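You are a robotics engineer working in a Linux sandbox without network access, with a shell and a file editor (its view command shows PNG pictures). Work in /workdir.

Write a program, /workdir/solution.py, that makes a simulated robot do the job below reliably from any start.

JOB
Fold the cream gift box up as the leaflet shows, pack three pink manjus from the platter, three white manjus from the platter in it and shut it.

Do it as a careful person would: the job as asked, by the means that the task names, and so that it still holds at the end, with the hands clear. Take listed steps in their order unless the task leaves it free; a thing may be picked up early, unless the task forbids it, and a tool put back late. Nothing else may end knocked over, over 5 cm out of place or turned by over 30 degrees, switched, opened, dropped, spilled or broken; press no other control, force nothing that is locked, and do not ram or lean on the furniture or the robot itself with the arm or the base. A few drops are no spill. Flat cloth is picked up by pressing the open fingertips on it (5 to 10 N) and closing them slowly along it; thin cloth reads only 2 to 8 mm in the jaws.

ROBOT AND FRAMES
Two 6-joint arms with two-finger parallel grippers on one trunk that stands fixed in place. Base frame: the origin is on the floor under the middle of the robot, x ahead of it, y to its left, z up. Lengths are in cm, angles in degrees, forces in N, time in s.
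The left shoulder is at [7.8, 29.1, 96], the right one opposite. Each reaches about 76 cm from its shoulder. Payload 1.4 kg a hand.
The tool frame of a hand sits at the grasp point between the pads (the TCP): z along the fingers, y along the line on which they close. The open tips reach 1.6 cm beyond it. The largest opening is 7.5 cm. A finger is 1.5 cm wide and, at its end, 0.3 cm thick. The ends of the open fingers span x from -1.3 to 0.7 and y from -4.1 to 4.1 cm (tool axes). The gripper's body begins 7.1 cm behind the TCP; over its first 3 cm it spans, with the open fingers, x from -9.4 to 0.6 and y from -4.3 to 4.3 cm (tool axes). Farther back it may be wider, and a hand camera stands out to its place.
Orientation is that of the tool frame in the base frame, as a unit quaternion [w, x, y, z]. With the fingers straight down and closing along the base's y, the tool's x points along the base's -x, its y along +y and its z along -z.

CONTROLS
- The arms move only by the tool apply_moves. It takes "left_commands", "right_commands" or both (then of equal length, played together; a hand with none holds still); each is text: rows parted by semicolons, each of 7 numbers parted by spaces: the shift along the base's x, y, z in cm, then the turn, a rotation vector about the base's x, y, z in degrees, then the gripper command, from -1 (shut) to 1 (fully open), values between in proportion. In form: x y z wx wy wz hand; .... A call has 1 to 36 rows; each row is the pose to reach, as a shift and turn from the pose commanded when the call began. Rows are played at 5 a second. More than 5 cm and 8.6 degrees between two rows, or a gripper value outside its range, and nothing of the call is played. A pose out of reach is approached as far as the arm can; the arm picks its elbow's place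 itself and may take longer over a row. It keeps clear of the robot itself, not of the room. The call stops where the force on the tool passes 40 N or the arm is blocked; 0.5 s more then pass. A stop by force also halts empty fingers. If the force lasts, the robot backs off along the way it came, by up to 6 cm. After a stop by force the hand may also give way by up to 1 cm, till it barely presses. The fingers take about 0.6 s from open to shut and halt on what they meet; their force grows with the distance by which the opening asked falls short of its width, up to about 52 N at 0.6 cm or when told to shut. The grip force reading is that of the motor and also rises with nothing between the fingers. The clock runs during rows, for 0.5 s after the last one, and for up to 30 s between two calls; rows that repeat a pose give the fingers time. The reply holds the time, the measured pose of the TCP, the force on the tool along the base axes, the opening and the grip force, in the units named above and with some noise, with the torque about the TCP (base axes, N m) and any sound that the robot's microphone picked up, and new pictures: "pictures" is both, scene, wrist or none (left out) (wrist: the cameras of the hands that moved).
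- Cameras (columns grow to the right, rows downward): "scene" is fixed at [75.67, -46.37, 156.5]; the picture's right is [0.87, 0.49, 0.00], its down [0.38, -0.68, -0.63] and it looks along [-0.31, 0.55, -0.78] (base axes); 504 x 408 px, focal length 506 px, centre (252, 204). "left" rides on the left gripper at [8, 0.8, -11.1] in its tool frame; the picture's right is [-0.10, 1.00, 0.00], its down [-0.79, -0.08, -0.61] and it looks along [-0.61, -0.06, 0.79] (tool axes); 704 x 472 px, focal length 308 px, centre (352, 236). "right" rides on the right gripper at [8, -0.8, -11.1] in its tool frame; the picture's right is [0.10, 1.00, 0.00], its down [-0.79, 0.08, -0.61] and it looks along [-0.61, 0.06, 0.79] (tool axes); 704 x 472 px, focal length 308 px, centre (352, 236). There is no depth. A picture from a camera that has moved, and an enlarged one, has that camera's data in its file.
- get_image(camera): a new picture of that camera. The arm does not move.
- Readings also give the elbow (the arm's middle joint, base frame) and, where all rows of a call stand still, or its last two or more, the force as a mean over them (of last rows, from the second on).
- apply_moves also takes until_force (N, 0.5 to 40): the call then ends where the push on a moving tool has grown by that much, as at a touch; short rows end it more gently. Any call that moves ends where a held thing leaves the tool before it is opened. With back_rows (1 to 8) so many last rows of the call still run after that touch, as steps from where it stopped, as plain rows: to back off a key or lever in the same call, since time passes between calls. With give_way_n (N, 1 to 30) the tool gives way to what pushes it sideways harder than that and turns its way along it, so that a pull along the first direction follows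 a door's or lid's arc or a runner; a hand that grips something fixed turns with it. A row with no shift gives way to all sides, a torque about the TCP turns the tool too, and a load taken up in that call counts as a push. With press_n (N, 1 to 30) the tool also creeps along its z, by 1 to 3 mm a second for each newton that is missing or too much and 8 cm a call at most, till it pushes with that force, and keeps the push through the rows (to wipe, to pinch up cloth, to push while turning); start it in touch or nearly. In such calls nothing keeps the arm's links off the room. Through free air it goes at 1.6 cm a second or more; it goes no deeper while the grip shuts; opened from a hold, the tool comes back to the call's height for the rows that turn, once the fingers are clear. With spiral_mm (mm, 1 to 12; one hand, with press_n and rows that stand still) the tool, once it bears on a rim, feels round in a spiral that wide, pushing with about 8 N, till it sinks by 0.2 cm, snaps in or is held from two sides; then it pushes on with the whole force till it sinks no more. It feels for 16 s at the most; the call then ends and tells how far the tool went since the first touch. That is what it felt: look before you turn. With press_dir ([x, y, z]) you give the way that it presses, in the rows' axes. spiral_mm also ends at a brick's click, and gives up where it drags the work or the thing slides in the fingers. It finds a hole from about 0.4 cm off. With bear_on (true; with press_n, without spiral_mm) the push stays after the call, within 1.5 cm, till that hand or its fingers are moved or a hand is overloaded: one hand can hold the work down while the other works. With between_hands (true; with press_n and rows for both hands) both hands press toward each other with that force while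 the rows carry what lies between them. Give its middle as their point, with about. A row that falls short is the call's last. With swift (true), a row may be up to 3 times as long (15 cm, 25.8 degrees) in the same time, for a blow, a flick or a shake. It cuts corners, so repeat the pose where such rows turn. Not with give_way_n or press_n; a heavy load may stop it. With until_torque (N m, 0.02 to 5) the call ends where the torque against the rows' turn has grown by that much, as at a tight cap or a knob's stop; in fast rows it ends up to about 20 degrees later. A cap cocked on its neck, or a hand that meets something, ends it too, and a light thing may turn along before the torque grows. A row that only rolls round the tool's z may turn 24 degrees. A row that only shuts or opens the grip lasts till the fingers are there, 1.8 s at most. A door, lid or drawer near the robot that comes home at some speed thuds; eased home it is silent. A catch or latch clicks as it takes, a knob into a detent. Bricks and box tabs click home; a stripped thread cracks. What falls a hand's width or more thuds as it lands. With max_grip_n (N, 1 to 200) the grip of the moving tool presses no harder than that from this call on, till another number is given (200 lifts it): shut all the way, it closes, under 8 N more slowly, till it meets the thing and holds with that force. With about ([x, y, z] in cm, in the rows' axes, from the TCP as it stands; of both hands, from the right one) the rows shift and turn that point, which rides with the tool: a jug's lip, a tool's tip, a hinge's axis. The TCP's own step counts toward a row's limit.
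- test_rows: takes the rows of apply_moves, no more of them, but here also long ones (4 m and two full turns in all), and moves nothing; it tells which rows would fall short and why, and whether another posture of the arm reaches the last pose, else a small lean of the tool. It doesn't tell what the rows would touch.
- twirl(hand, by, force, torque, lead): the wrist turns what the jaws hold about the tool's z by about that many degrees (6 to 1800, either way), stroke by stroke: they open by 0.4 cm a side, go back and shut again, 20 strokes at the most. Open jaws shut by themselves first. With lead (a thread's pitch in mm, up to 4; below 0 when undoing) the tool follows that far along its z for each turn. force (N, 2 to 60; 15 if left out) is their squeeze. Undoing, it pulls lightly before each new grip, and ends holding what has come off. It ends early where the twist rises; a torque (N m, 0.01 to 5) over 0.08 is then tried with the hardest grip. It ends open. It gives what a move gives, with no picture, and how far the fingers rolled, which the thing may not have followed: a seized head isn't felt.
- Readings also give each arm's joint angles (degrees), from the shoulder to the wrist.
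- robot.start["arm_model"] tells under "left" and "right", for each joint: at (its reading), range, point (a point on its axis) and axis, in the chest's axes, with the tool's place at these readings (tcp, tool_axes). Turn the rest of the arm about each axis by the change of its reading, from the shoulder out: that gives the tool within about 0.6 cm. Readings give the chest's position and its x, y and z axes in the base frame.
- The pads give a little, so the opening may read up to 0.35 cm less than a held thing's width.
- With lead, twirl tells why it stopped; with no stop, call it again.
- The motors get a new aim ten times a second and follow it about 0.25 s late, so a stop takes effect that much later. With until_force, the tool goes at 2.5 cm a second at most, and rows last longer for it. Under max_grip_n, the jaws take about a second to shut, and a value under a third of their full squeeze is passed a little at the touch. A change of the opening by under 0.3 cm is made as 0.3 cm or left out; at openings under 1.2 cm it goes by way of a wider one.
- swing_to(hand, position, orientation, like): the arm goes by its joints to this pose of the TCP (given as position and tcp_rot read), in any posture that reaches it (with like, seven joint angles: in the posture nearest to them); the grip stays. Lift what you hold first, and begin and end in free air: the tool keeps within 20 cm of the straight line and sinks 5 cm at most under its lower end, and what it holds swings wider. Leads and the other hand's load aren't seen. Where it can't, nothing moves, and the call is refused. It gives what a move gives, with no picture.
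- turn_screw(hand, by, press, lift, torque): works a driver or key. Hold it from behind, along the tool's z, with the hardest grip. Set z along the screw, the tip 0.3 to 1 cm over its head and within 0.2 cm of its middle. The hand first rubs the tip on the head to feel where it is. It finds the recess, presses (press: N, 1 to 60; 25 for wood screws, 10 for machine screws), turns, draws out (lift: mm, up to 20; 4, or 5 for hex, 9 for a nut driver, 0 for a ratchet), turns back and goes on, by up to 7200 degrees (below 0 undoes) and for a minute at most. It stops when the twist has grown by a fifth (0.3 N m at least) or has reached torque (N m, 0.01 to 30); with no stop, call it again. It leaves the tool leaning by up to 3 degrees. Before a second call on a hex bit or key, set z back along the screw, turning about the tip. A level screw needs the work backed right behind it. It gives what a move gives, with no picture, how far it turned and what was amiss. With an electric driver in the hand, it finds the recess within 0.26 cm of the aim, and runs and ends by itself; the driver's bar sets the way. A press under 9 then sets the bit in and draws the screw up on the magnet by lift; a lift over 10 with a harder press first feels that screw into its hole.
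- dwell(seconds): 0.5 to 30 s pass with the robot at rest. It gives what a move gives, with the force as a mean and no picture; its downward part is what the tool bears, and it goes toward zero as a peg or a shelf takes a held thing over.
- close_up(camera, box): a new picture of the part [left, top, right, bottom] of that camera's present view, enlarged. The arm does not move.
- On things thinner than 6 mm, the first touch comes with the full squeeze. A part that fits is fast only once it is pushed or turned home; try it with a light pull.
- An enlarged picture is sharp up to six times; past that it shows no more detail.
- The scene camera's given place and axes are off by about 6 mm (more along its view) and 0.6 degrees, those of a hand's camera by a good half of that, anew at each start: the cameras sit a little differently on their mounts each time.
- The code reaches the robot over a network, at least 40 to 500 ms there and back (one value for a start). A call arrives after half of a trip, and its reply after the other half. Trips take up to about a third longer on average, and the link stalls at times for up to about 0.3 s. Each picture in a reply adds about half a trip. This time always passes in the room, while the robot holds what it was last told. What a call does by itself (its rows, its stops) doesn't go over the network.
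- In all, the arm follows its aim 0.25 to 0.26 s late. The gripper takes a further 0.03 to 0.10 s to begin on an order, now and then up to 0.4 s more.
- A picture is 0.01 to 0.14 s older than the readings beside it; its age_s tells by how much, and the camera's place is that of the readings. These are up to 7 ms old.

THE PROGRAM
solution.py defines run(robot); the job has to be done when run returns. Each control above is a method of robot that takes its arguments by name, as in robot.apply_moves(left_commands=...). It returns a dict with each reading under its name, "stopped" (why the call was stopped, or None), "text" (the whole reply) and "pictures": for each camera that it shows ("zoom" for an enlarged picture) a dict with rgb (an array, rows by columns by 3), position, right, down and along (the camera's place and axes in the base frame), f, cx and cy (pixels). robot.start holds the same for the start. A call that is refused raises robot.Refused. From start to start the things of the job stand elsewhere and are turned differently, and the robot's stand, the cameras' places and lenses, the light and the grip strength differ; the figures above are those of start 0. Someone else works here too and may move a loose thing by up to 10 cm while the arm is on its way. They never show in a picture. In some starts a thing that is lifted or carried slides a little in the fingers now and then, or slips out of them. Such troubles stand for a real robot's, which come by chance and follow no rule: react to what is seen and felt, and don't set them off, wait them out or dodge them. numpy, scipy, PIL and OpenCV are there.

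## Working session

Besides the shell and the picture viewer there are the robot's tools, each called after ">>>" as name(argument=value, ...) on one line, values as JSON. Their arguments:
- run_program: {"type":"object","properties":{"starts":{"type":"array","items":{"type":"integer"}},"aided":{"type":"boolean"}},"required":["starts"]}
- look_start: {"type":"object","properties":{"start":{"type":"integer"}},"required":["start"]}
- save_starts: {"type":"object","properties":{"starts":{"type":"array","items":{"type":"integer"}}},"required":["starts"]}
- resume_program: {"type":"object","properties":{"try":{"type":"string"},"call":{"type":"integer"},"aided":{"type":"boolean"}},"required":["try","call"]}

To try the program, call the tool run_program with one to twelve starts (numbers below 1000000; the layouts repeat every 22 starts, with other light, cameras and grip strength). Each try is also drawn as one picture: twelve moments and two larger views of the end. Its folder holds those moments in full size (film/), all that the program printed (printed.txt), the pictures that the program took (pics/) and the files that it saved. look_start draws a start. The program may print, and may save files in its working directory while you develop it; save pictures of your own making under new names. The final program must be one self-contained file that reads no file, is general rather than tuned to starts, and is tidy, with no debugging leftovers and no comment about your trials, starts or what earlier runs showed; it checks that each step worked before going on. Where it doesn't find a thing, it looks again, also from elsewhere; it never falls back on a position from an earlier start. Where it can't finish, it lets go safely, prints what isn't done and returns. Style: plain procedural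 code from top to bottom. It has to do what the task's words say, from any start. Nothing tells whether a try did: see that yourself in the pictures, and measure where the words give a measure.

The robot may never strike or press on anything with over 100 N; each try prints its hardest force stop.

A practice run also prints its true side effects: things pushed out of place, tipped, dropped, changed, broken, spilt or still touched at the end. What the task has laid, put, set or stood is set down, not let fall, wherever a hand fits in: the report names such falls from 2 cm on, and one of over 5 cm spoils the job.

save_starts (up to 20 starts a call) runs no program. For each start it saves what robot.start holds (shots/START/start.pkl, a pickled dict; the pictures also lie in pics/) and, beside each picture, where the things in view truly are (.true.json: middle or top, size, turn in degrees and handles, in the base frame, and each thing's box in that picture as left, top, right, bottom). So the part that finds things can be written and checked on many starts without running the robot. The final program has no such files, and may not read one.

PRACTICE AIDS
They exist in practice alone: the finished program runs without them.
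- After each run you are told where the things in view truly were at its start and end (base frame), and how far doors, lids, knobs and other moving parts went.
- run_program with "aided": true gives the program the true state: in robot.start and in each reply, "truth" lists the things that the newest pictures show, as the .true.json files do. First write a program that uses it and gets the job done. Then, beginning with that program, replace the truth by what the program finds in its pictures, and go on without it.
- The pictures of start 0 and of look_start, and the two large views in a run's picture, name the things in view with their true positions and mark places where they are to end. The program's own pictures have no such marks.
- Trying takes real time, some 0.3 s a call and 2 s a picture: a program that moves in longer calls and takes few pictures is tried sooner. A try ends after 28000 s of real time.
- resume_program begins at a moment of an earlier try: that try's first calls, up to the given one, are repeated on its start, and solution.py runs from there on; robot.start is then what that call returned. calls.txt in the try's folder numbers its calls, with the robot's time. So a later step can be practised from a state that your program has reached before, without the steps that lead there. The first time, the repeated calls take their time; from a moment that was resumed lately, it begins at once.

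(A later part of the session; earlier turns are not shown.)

```bash
cd /workdir && ls && wc -l src/*.py solution.py && cat mk.sh && cat lg.sh
```

```text
__pycache__
bak
dev
lg.sh
mk.sh
mont.py
pics
runs
shots
solution.py
src
start0
tab.py
view
   320 src/1_core.py
    87 src/2_box.py
   297 src/3_room.py
   614 src/4_see.py
   491 src/5_fold.py
   239 src/6_pack.py
  2145 solution.py
  4193 total
#!/bin/bash
# ./mk.sh aided|seeing|final ["RESUME tuple"] [extra files]
cd /workdir; mode=$1; resume=${2:-None}; shift; shift
case $mode in
aided) ( cat src/[12356]*.py; echo 'SL=[SLOT,mirror(SLOT)]'; sed -e '/^from model/d' -e 's/project(/project0(/g' -e 's/SLOTS/SL/' dev/edge.py; cat dev/vis0.py dev/hooks.py dev/aided.py "$@"; echo "RESUME=$resume" ) > solution.py;;
seeing) ( cat src/[1-6]*.py dev/hooks.py dev/watch.py "$@"; echo "RESUME=$resume" ) > solution.py;;
final) cat src/[1-6]*.py | sed -e '/  #D$/d' -e 's/; show(.*  #S$//' > solution.py;;
esac
python3 -m py_compile solution.py
#!/bin/bash
# lg.sh RUNPREFIX [grep -v pattern]
for r in /workdir/runs/$1*; do echo "== $(basename $r) $(tail -1 $r/calls.txt | cut -c1-20)"; grep -v "${2:-^ >\|   @}" $r/log.txt | cut -c1-${W:-170}; done
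```

```bash
cd /workdir && cat src/5_fold.py
```

```text
# ---------------------------------------------------------------- holding the box and working on it

def persist(what, done, step, creases, place=None, tries=5):
    """Repeat a step, each time a little differently, until a look at the box shows that it has worked."""
    for attempt in range(tries + 1):
        if done():
            return
        if attempt == tries:
            raise Trouble('could not ' + what)
        if place:
            S['attempt'] = attempt
            place()
        S['attempt'] = attempt
        try:
            step()
        except Trouble as trouble:
            print('Trying to %s: %s' % (what, trouble))
            withdraw()
        S['attempt'] = 0
        look(*creases)


def angle(name):
    return S['angle'].get(name, 0.0)


def finger(R, toward, point, gap, push, **state):
    """A waypoint that puts the tip of one finger, the one that lies in the direction given, at a point."""
    return way(point - np.sign(R[:, 1] @ toward) * gap / 2 * R[:, 1], R, gap, push, **state)


def holds(spots, path, force, states=()):
    """Ways for a hand to press the card down at one of the spots while the path is played."""
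    strongest = max((w['push'] * [1, 1, 0] for w in path if w['push'] is not None), key=np.linalg.norm)
    states = [w['angle'] for w, v in zip(path, path[1:] + [way()]) if w['angle'] != v['angle']] + list(states)
    moments = [way(push=-force * UP, **state) for state in states] + [way(push=-force * UP - 0.7 * strongest)]

    def helpers(h):
        options = []
        for (x, y, extra), pitch, side in product(spots, (-15, 0, 15, 25, 35, 45), range(-30, 31, 15)):
            p = W(x, y, 0.3)
            for roll in range(-90, 91, 45):
                R = tool(h, p, pitch, side, roll)
                cost = extra + abs(pitch) / 60 + max(0, pitch - 25) / 15 + abs(side) / 40 + abs(roll) / 300
                path = [dict(w, p=p, R=R, gap=0.0) for w in moments] + [way(p - 2.5 * R[:, 2], R, 0.0)]
                options.append((cost, h, path, ('table',)))
        return options
    return helpers


def in_line(a, b):
    """The cost of holding beside the line of the working hand's push."""
    w = max((w for w in a['path'] if w['push'] is not None), key=lambda w: np.linalg.norm(w['push'][:2]))
    return abs(cross(w['p'] - b['path'][0]['p'], w['push'])[2]) / 22


def take_places(options, spots, what, force, extra=in_line, states=()):
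    """Choose a path, hold the box down with the other hand and go to the path's beginning."""
    a, b = choose_pair(options, holds(spots, options[0][2], force, states), what, extra)
    h, w = b['hand'], b['path'][0]
    travel(h, w['p'] - 2.5 * w['R'][:, 2], w['R'], 0.0, confirm_box)
    S['holder'] = h
    move(speed=0.7, **{h: [way(w['p'] + 0.4 * UP), way(w['p'], push=w['push'])]})
    if pose(h)[0][2] > TABLE + 1.5:
        raise Trouble('the holding hand has met something')
    travel(a['hand'], *[a['path'][0][key] for key in ('p', 'R', 'gap')])
    return a, b


def work(a, b, path, speed=1.0, hold=0, tries=4, **options):
    """Play a path while the other hand presses and takes up most of the sideways force."""
    load = b['path'][0]['push']
    counter = [way(push=None if w['push'] is None else load - 0.7 * w['push'] * [1, 1, 0]) for w in path]
    for left in range(tries, 0, -1):
        try:
            move(speed=speed, hold=hold, options=options, **{a['hand']: path, b['hand']: counter})
            break
        except Slip:
            show('slip')  #D
            if left == 1 or len(path) > 1:
                raise
    if np.linalg.norm(miss(a['hand'])) > 3:
        raise Trouble('the %s hand is held up' % a['hand'])


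def trimmed(a, b, w, tries):
    """Go to a waypoint, adding to the push what the hand's error shows to be missing."""
    h = a['hand']
    for _ in range(5):
        work(a, b, [dict(w, push=w['push'] + a.setdefault('trim', np.zeros(3)))], 0.6, 0, tries)
        T, O, P, A = chain(h, S['aim'][h])
        J = np.radians(cross(A, T + O @ TIP - P))
        trim = a['trim'] + 0.7 * np.linalg.solve(0.573 * J.T @ (GIVE[:, None] * J), miss(h))
        a['trim'] = trim * min(1, 8 / max(np.linalg.norm(trim), 1e-6))
        if np.linalg.norm(miss(h)) < 0.45:
            break


def back_off(a, b, path):
    """Let the panel spring back along the given waypoints, and lift the hand."""
    path = [dict(w, push=np.zeros(3)) for w in path]
    work(a, b, path + [way(path[-1]['p'] + 3.5 * UP)])


def release(h):
    p, R = aim(h)
    move(speed=1.0, **{h: [way(push=np.zeros(3)), way(p - 2.5 * R[:, 2])]})
    S['holder'] = None


def leave(a, b):
    release(b['hand'])
    park(a['hand'], b['hand'])


# ---------------------------------------------------------------- moving the box

def side_grips():
    """Ways to take the box by a standing side."""
    options = []
    for h, (name, sx), y, camera, lean in product(HANDS, (('ls', -1), ('rs', 1)), (-4, 0, 3, 5.5), (-1, 1), (0, 0.3, 0.6)):
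        if angle(name) > 60:
            R = leaning((0, lean, -1), (0, camera, 0))
            p = on_panel(name, sx * 13.2, y)[0]
            path = [way(p - 4 * R[:, 2], R, 4.0), way(p, R, 4.0), way(p, R, 0.0)]
            options.append((abs(y - 3) / 10 + 2 * lean, h, path, (name,)))
    return options


def base_presses():
    """Ways to drag the box with both open fingertips on its base."""
    options = []
    for h, x, y, pitch, roll in product(HANDS, (-4, 0, 4), (-3, 3), (0, 15, 30, 45), (0, -45, 45)):
        p = W(x, y, 0.3)
        R = tool(h, p, pitch) if pitch else tool(h, p, 0, 0, roll)
        if not (pitch and roll):
            path = [way(p - 3 * R[:, 2], R, 7.0), way(p + 0.4 * UP, R, 7.0), way(p, R, 7.0, -9 * UP)]
            options.append((3 + pitch / 40 + abs(x) / 10, h, path, ('table',)))
    return options


def carry(goal):
    """Slide the box to another place and bearing."""
    o, B = now = S['box']
    spin = goal[1] @ B.T
    options, found = side_grips() + base_presses(), []
    for cost, h, path, touch in options:
        end = [dict(w, p=goal[0] + spin @ (w['p'] - o), R=spin @ w['R']) for w in path[::-1]]
        S['box'] = goal
        room = rate(h, end, touch)[0]
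        S['box'] = now
        if room > 0:
            found.append((cost + max(0, 1.5 - room), h, path, touch))
    a = choose(found, 'move the box')
    h, path = a['hand'], a['path']
    end = [dict(w, p=goal[0] + spin @ (w['p'] - o), R=spin @ w['R']) for w in path[::-1]]
    travel(h, path[0]['p'], path[0]['R'], path[0]['gap'], confirm_box)
    move(speed=1.0, hold=3, options=dict(max_grip_n=200), **{h: path[1:]})
    if end[0]['gap']:
        drag = dict(end[0], push=end[0]['push'] + 5 * unit(end[0]['p'] - path[-1]['p']))
        move(speed=1.0, spin=3, hold=1, **{h: [way(push=drag['push']), drag]}); show('dragged', [h])  #S
        end = [dict(w, p=w['p'] - miss(h) * [1, 1, 0]) for w in end]
    else:
        move(speed=1.0, spin=3, hold=1, **{h: dict(end[0], p=end[0]['p'] + 0.2 * UP)}); show('moved', [h])  #S
    place_box(goal)
    move(speed=1.0, **{h: [dict(end[1], push=np.zeros(3)), way(), way(), end[2]]})
    park(h)


def work_place(u, v, on_table=9.0, aside=1.3):
    """The box at its bearing and as near to the given place as the other things and the table's edge allow."""
    corners, (centre, axes, half) = corners_of((np.zeros(3), BEARING)) * [1, 1, 0], S['things']['platter']
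    outline = np.concatenate(np.linspace(corners, np.roll(corners, -1, 0), 12))
    v, farthest = max(v, S['front'] + on_table), S['back'] - (corners @ BEARING)[:, 1].max()
    for left, back in sorted(product(np.arange(0, 16, 0.25), (0, 0.75, 1.5)), key=lambda d: d[0] + d[1] / 2):
        origin = BEARING @ [u - left, min(v + back, farthest), TABLE]
        if box_distance((origin + outline - centre) @ axes, half).min() > aside:
            break
    return origin, BEARING


def bring(*place):
    """Get the box to a work place; where the work has failed twice, set it there more exactly."""
    def there():
        off = np.linalg.norm(S['box'][0] - work_place(*place)[0]), abs(rotvec(S['box'][1] @ BEARING.T)[2])
        return max(off[0] / 1.5, off[1] / 4) < next(limits, 1.0)

    limits = iter([0.4] * (S['attempt'] == 2))
    persist('move the box', there, lambda: carry(work_place(*place)), ())


# ---------------------------------------------------------------- folding

def brush(name, x, y, outward, states, camera, tilt, lift, squeeze, follow=0.0, lean=0.0):
    """Waypoints that raise a flat panel by the grip of one pad on its edge."""
    edge, P0 = on_panel(name, x, y)
    out = P0 @ [*outward, 0]
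    along = cross(UP, out)
    R0 = frame(-UP - 0.07 * out + tilt * along, camera * along)
    path = [finger(R0, out, edge + d * out + (z - 0.15) * UP, 6.5, -down * UP - inward * out)
            for d, z, down, inward in ((1.2, 2.5, 0, 0), (1.1, 0.5, 0, 0), (0.9, 0, 2.5, 0), (0, 0, 2.5, squeeze))]
    for i, state in enumerate(states):
        edge, P = on_panel(name, x, y, **state)
        R = turn(follow * rotvec(P @ P0.T)) @ turn(lean * i / len(states) * along) @ R0
        push = P @ [-squeeze * outward[0], -squeeze * outward[1], lift * min(1, (i + 1) / 3)]
        path.append(finger(R, out, edge - 0.15 * P[:, 2], 6.5, push, **state))
    return path + [way(path[-1]['p'] + 1.5 * out, R, 6.5, np.zeros(3), **state)]


def scoop(name, x, y, outward, states, forces, squeeze, camera, tilt, deep=1.5, gap=3.8):
    """Waypoints that push a raised panel over: with a pad behind its edge, past the upright with the tip on its face."""
    out, path = V(*outward, 0), []
    along = cross(UP, out)
    for state, force in zip(states, forces):
        edge, P = on_panel(name, x, y, **state)
        r, t = P @ [*outward, 0], P[:, 2]
        slope = np.degrees(np.arctan2(r @ UP, r @ out))
        lean = np.interp(slope, [35, 90], [0.2, 0.07])
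        depth = np.interp(slope, [30, 70], [deep - 0.55, deep])
        point = edge - 0.15 * t - depth * (unit(UP + lean * out) if slope < 90 else r)
        point[2] = max(point[2], TABLE)
        push = force * t - np.interp(slope, [25, 70], [squeeze, 0]) * r
        R = frame(-UP - lean * out + tilt * along, camera * along)
        path.append(finger(R, out, point, np.interp(slope, [25, 75], [6.5, gap]), push, **state))
    first = path[0]
    low = -1.5 * UP * (first['p'][2] < TABLE + 0.8)
    before = dict(first, p=first['p'] + 1.2 * out, push=low)
    above = dict(before, p=before['p'] + (deep + 2) * UP, push=np.zeros(3))
    return [above, before, dict(first, push=first['push'] * [1, 1, 0] + low)] + path


# Points on a panel's edge, its outward direction, places to hold the card, and the force that its crease takes.
FOLDS = {'ls': ([(-15.2, y) for y in range(-6, 7, 2)], (-1, 0), list(product((3, 6), (-5, -2.5, 0, 2.5, 5))), 3.8),
         'rs': ([(15.2, y) for y in range(-6, 7, 2)], (1, 0), list(product((-3, -6), (-5, -2.5, 0, 2.5, 5))), 3.8),
         'llw': ([(-13.95, y) for y in (19, 21, 23)], (-1, 0), list(product((2, 4.5, 7), (15.5, 17.5, 19.5))), 4.8),
         'rlw': ([(13.95, y) for y in (19, 21, 23)], (1, 0), list(product((-2, -4.5, -7), (15.5, 17.5, 19.5))), 4.8),
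         'lf': ([(x, 31.35) for x in (-6, -3, 0, 3, 6)], (0, 1), list(product((-6, -3, 0, 3, 6), (17.5, 19))), 4.5)}


def fold_up(name, last):
    """Raise a side, a wing or the flap from the table and bend it to the given angle."""
    points, outward, spots, force = FOLDS[name]
    now, side = angle(name), name in ('ls', 'rs')
    first = max(now, 10)
    angles = np.linspace(first, last, max(4, int(last - first) // 9))
    forces = force * np.interp(angles, [first, first + 13, max(100, first + 14), 162], [0.2, 0.8, 0.9, 1.6])
    if side:
        forces = forces + np.interp(angles, [128, 145], [0, 2.5]) if last > 100 else np.ones(len(angles))
    lift = force * (1, 1.15, 0.9, 1.3, 1)[S['attempt']]
    touch = ('table', name) + (name[0] + 'fe', name[0] + 'be') * side
    options = []
    for h, point, camera, tilt in product(HANDS, points, (-1, 1), (0, -0.1, 0.1, -0.2, 0.2)):
        path = scoop(name, *point, outward, [{name: a} for a in angles], forces, 1.4 * force, camera, tilt)
        if now < 6:
            states = [{name: a} for a in range(5, 36, 5)]
            path = brush(name, *point, outward, states, camera, tilt, lift, 2.1 * max(lift, 4.5)) + path[1:]
        options.append((abs(tilt) * 10 + side * (abs(point[1]) / 12 + (SIDE[h] == outward[0])), h, path, touch))
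    a, b = take_places(options, [(x, y, 0) for x, y in spots], 'fold the ' + TITLES[name], 19.0 + 3 * (S['attempt'] > 0))
    path = a['path']
    if now < 6:
        work(a, b, path[1:4], 0.6)
        work(a, b, path[4:11], 1.5, 12); show('up', [a['hand']])  #S
        work(a, b, path[11:12])
        path = path[11:]
    work(a, b, path[1:3], 0.5)
    work(a, b, path[3:], hold=1); show('over', [a['hand']])  #S
    if last > 100:
        call('dwell', seconds=8)
    back_off(a, b, path[-2:len(path) * 4 // 9:-1])
    S['angle'][name] = 0.66 * (last - 10) if last > 100 else 85
    leave(a, b)


def fold_ear(name, last):
    """Pinch an ear from above, so far out that the fingers clear the side, and turn it round its upright crease."""
    sx, sy, wall = (1 if name[0] == 'r' else -1), (1 if name[1] == 'b' else -1), name[0] + 's'
    strokes, options = ([(0, last), (0, 105)] if angle(name) < 40 else [(0, last), (14, last)]), []
    leans = [(lean, lean) for lean in np.arange(-4, 5) * 0.15] + [(0.6, 0.3), (0.8, 0.4)]
    for h, camera, lean, upright, (ahead, end) in product(HANDS, (-1, 1), leans, (84, 87, 90), strokes):
        slant = np.arctan(lean[1]) + 0.74 * (camera == sy)
        out, path = np.clip(10.6 + 2.3 * np.tan(slant), 11, 12.6), []
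        for a, s in zip(np.linspace(angle(name), end, 11), [min(angle(wall), upright)] + [upright] * 10):
            point = on_panel(name, sx * 12.9, sy * out, **{name: a, wall: s})[0]
            P = on_panel(name, 0, 0, **{name: max(a, angle(name) + ahead), wall: upright})[1]
            R = P @ frame([-sx, sy * np.interp(a, [20, 150], lean), 0], [0, camera, 0])
            path.append(way(point, R, 0.0, np.zeros(3), **{name: a, wall: s}))
        sprung = min(path, key=lambda w: abs(w['angle'][name] - 0.62 * end))
        before, after = [[dict(w, p=w['p'] - back * w['R'][:, 2], gap=3.0) for back in (4, 0)] for w in (path[0], sprung)]
        cost = 2 * abs(lean[0]) + np.ptp(lean) + (upright - 84) / 8 + ahead / 20 + (3 if end < last else 9 * max(0, slant - 0.55))
        options.append((cost, h, before + path + after[::-1], (name, wall)))
    spots = [(-sx * x, -sy * y, max(0, abs(y) - 5) / 15) for x in (0, 5.5) for y in (-10.5, -4.5, 0, 4.5, 10.5)]
    a, b = take_places(options, spots, 'fold the ' + TITLES[name], 12.0, lambda a, b: 0.0)
    path = a['path']
    work(a, b, path[1:2])
    work(a, b, path[2:3], hold=5, max_grip_n=25); show('pinch', [a['hand']])  #S
    work(a, b, path[3:-2], hold=1); show('over', [a['hand']])  #S
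    call('dwell', seconds=7)
    work(a, b, [w for w in path[-3:1:-1] if w['angle'][name] >= path[-1]['angle'][name]]); show('back', [a['hand']])  #S
    work(a, b, path[-2:-1], hold=3)
    work(a, b, path[-1:], max_grip_n=200)
    S['angle'].update(path[-1]['angle'])
    leave(a, b)


def set_crease(name, fold, last, least, most, place):
    """Fold a panel, further each time, until it stays at the least angle."""
    tried = []

    def step():
        short = least + 3 - angle(name) if tried and angle(name) > least - 14 else 0
        tried.append(min(most, (tried or [last])[-1] + short / 0.66))
        fold(name, tried[-1])

    persist('fold the ' + TITLES[name], lambda: angle(name) >= least, step, (name,), place)


def lift_front():
    """Raise the front strip a little by its side edge."""
    states = [dict(fw=a, wt=0.15 * a, iw=0.15 * a) for a in (1, 2.5, 5, 8, 12, 16, 20, 24, 28, 32)]
    options = []
    for h, sx, camera, follow in product(HANDS, (-1, 1), (-1, 1), (0, 0.3, 0.6)):
        path = brush('iw', sx * 9.72, -15.5, (sx, 0), states, camera, 0, 1.5, 9.0, follow, 10)
        path.append(dict(path[-1], p=path[-1]['p'] + 3 * UP))
        options.append(((SIDE[h] == sx) + 1 - follow, h, path, ('table', 'iw', 'wt', 'fw')))
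    a, b = take_places(options, list(product((-4, -2, 0, 2, 4), (-6.5, -5, -3), [0])), 'lift the front', 23.0)
    work(a, b, a['path'][1:4], 0.6)
    work(a, b, a['path'][4:-2], 1.5); show('up', [a['hand']])  #S
    call('dwell', seconds=4)
    work(a, b, a['path'][-2:])
    S['angle']['fw'] = 12
    leave(a, b)


def raise_front():
    """Raise the front wall, and crease the wall top by turning the pinched inner wall against it."""
    angles, total = np.linspace(angle('fw'), 78, 9), angle('wt') + angle('iw')
    states = [strip_at(a, total + np.interp(a, [angles[0], angles[0] + 30], [0, 12])) for a in angles]
    options = []
    for h, x, camera, tilt, low in product(HANDS, (-2.5, 0, 2.5), (-1, 1), (0, -0.15, 0.15), (8, 16, 26)):
        path = scoop('iw', x, -18.22, (0, -1), states, [1.7] * 9, 2.0, camera, tilt, 2.0, 6.5)
        G = frame([tilt, 1, 0], [camera, 0, 0])
        for fw, bend, force in [(76, 14, 0), (76, 14, 0), (60, 35, 4), (43, 58, 5), (low + 8, 80, 6), (low, 92, 6), (30, 60, 0)]:
            state = strip_at(fw, bend)
            point, P = on_panel('iw', x, -15.2, **state)
            push = on_panel('fw', 0, 0, **state)[1] @ [0, -force, -0.8 * force]
            path.append(way(point, P @ G, 3.0 * (len(path) == 12), push, **state))
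        path += [dict(path[-1], gap=4.0), dict(path[-1], p=path[-1]['p'] - 4.5 * path[-1]['R'][:, 2], gap=4.0)]
        options.append((abs(x) / 12 + abs(tilt) * 5 + abs(low - 16) / 30, h, path, ('table', 'iw', 'wt', 'fw')))
    spots = [(x, y, max(0, y) / 5) for x in (-6, -3, 0, 3, 6) for y in (-1, 1.5, 4)]
    a, b = take_places(options, spots, 'raise the front', 18.0)
    h, path = a['hand'], a['path']
    work(a, b, path[1:12]); show('over', [h])  #S
    work(a, b, path[12:13], 0.7)
    work(a, b, path[13:14], 3.0, 4, max_grip_n=200); show('pinch', [h])  #S
    work(a, b, path[14:18], hold=1); show('bent', [h])  #S
    call('dwell', seconds=7)
    for w in path[18:]:
        work(a, b, [w], hold=2)
    S['angle'].update(strip_at(26, 55))
    leave(a, b)


# Front wall, total bend of the wall top, place of the fingertip on the inner wall and its push, on the way over the ears.
ROLL = [(80, 88, -17.3, 3), (84, 103, -17.3, 4), (87, 118, -17.3, 6), (89, 131, -17.3, 8), (90, 144, -17.3, 10), (90, 155, -17.3, 10)]


def roll_paths():
    """Ways to push the front strip over the ears with one finger, to pinch it, and to tip the hand till its palm lies on it."""
    inward, options = V(0, 1, 0), []
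    fw, total = angle('fw'), angle('wt') + angle('iw')
    states = [(fw - 12, total, -17.3, 0)]
    states += [(fw + f * max(0, 74 - fw), total + 12 * f, -17.3, 2 * f) for f in np.linspace(0, 1, 4)]
    states += [s for s in ROLL if s[1] > min(total + 15, 150)]
    for h, camera, tilt, lean in product(HANDS, (-1, 1), (0, 0.15, -0.15), (0.1, 0.2)):
        x, path = 3.8 * camera, []
        for fw, total, y, force in states:
            R = leaning((tilt * camera, lean * np.interp(total, [100, 150], [1, 0]), -1), (camera, 0, 0))
            state = strip_at(fw, total)
            point, P = on_panel('iw', x, y, **state)
            point = point - 0.15 * P[:, 2] - np.interp(fw + total, [50, 85, 97, 163, 180], [1.1, 0.55, 0.3, 0.22, 0]) * inward
            wall = on_panel('fw', x, -12.75, **state)[0] - 0.15 * inward
            span = (point - wall) @ R[:, 1] * np.sign(R[:, 1] @ inward) + np.interp(fw + total, [180, 215], [0.8, 0])
            push = force * P[:, 2] * ([1, 1, 1] if force < 2.5 else UP)
            path.append(finger(R, inward, point, np.clip(span, 0, 7.5) * (fw + total > 110), push, **state))
        shut = [way(W(x, -7.25, 2.3), R, 0.0, np.zeros(3), **strip_at(90, 180))
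                for R in (R, leaning((0.53 * camera, 0, -1), (camera, 0, 0)))]
        path = [dict(path[0], p=path[0]['p'] + 3 * UP)] + path + shut
        options.append((abs(tilt) * 5 + (0.2 - lean) * 3, h, path, ('iw', 'wt', 'fw', 'rfe', 'lfe', 'base', 'palm')))
    return options


def press_home(a, b, tipped):
    """Bear on the wall top with the palm, the wall lying loosely between the fingers, till both tabs click."""
    h, S['clicks'] = a['hand'], 0
    for grip, tip in ((10, 0), (22, 4), (6, 7)):
        R = turn(tip * tipped['R'][:, 1]) @ tipped['R']
        work(a, b, [dict(tipped, p=tipped['p'] + 0.15 * tip * UP, R=R)], hold=1, max_grip_n=grip); show('tipped', [h])  #S
        q = S['aim'][h]
        for force in (14, 21, 27, 32):
            T, O = true_chain(h, led(h, q, -force * UP, PALM))[:2]
            with suppress(Slip):
                move(speed=0.6, hold=2, **{h: way(T + O @ TIP, O)}); show('down', [h])  #S
            if S['clicks'] >= 2:
                return
    raise Trouble('the tabs do not click')


def roll_front():
    """Roll the front strip over the ears, pinch it and press it down till its tabs click into the base."""
    spots = [(x, y, max(0, y - 2) / 5) for x in (-6, -3, 0, 3, 6) for y in (2, 4, 5.5)]
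    swing = [strip_at(93, total) for total in range(60, 130, 10)]
    a, b = take_places(roll_paths(), spots, 'roll the front', 16.0, lambda a, b: 0.0, swing)
    h, path = a['hand'], a['path']
    work(a, b, path[1:6]); show('raised', [h])  #S
    for w in path[6:-2]:
        past_ears = sum(w['angle'].values()) > 225
        try:
            trimmed(a, b, w, 1 if past_ears else 4); show('roll %d' % sum(w['angle'].values()), [h])  #S
        except Slip:
            if not past_ears:
                raise
    for grip, pull in ((200, -5), (200, 2), (12, 4), (200, 4)):
        if S['reply'][h + '_finger_gap'] > 1.15:
            work(a, b, [dict(path[-2], push=pull * UP)], hold=5, max_grip_n=grip); show('pinch', [h])  #S
    if S['reply'][h + '_finger_gap'] > 1.15:
        raise Trouble('the inner wall does not close')
    press_home(a, b, path[-1])
    S['angle'].update(fw=90, wt=80, iw=100, rs=90, ls=90, rfe=90, lfe=90)
    withdraw()


def tilt_tray(last):
    """Crease the back wall by tipping the tray over it while the lid lies on the table."""
    states = [dict(base=a, bw=a) for a in np.linspace(0, last, 6)]
    options = []
    for h, sx, y, lean, flip in product(HANDS, (-1, 1), (-3, 0, 3), (0, 0.2, 0.4, 0.6, 0.8), (-1, 1)):
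        name, toward = 'ls' if sx < 0 else 'rs', unit([-sx, lean, 0])
        G = frame(toward, flip * cross(UP, toward))
        places = [on_panel(name, sx * 12.6, y, **state) for state in states]
        path = [way(p, P @ G, 0.0, -3 * UP * (i > 0), **states[i]) for i, (p, P) in enumerate(places)]
        opened = [dict(path[0], p=path[0]['p'] - back * path[0]['R'][:, 2], gap=4.0) for back in (5, 0)]
        options.append((abs(y) / 6 + abs(lean - 0.4), h, opened + path, (name,)))
    a = choose(options, 'crease the back wall')
    h, path = a['hand'], a['path']
    travel(h, path[0]['p'], path[0]['R'], 4.0, confirm_box)
    move(speed=1.0, hold=3, options=dict(max_grip_n=200), **{h: path[1:3]})
    move(speed=1.0, spin=3, **{h: path[3:]})
    call('dwell', seconds=6)
    move(speed=1.0, spin=3, hold=1, **{h: path[-2:1:-1]})
    move(speed=1.0, **{h: [path[1], way(), way(), path[0]]})
    S['angle']['bw'] = 0.42 * last
    park(h)


def raise_a_side():
    """Raise whichever side can be reached where the blank lies, so that there is something to carry it by."""
    for name in ('rs', 'ls') if S['attempt'] % 2 else ('ls', 'rs'):
        with suppress(NoRoom):
            return fold_up(name, 147)
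    carry(work_place(17, 36))


def fold_tray():
    """Steps 2 to 6 of the leaflet: the sides, the ears and the double front wall."""
    def straighten():
        bring(22, 39, 16)
        for name in tops:
            persist('straighten the ' + TITLES[name], lambda: angle(name) > min(tops[name] - 4, 80),
                    lambda: fold_up(name, 94), (name,), tries=3)

    tops = {}
    persist('raise a side', lambda: max(angle('ls'), angle('rs')) > 60, raise_a_side, ('ls', 'rs'), tries=7)
    for name in ('ls', 'rs'):
        set_crease(name, fold_up, 147, 78, 152, lambda: bring(17, 36, 9, 3))
        tops[name] = angle(name)
    for name, last in (('lbe', 154), ('rbe', 154), ('rfe', 150)):
        set_crease(name, fold_ear, last, 84, 166, lambda: bring(16.5, 35.5))
    set_crease('lfe', fold_ear, 150, 84, 166, lambda: bring(22, 39, 16))
    persist('raise the front wall', lambda: angle('fw') > 12 and angle('wt') + angle('iw') > 30,
            lambda: raise_front() if angle('fw') > 6 else lift_front(), ('fw', 'wt'), straighten)
    persist('lock the front wall', lambda: angle('fw') > 82 and angle('wt') + angle('iw') > 165,
            roll_front, ('fw', 'wt', 'iw'), straighten)


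def fold_lid():
    """Steps 7 and 8 of the leaflet: the back wall, the wings and the tuck flap."""
    for name, *angles in (('lf', 113, 58, 120), ('rlw', 151, 88, 164), ('llw', 151, 88, 164)):
        set_crease(name, fold_up, *angles, lambda: bring(9.5, 28, 7))
    persist('raise the back wall', lambda: angle('bw') > 15, lambda: tilt_tray(60), ('bw',), lambda: bring(20, 32))
```

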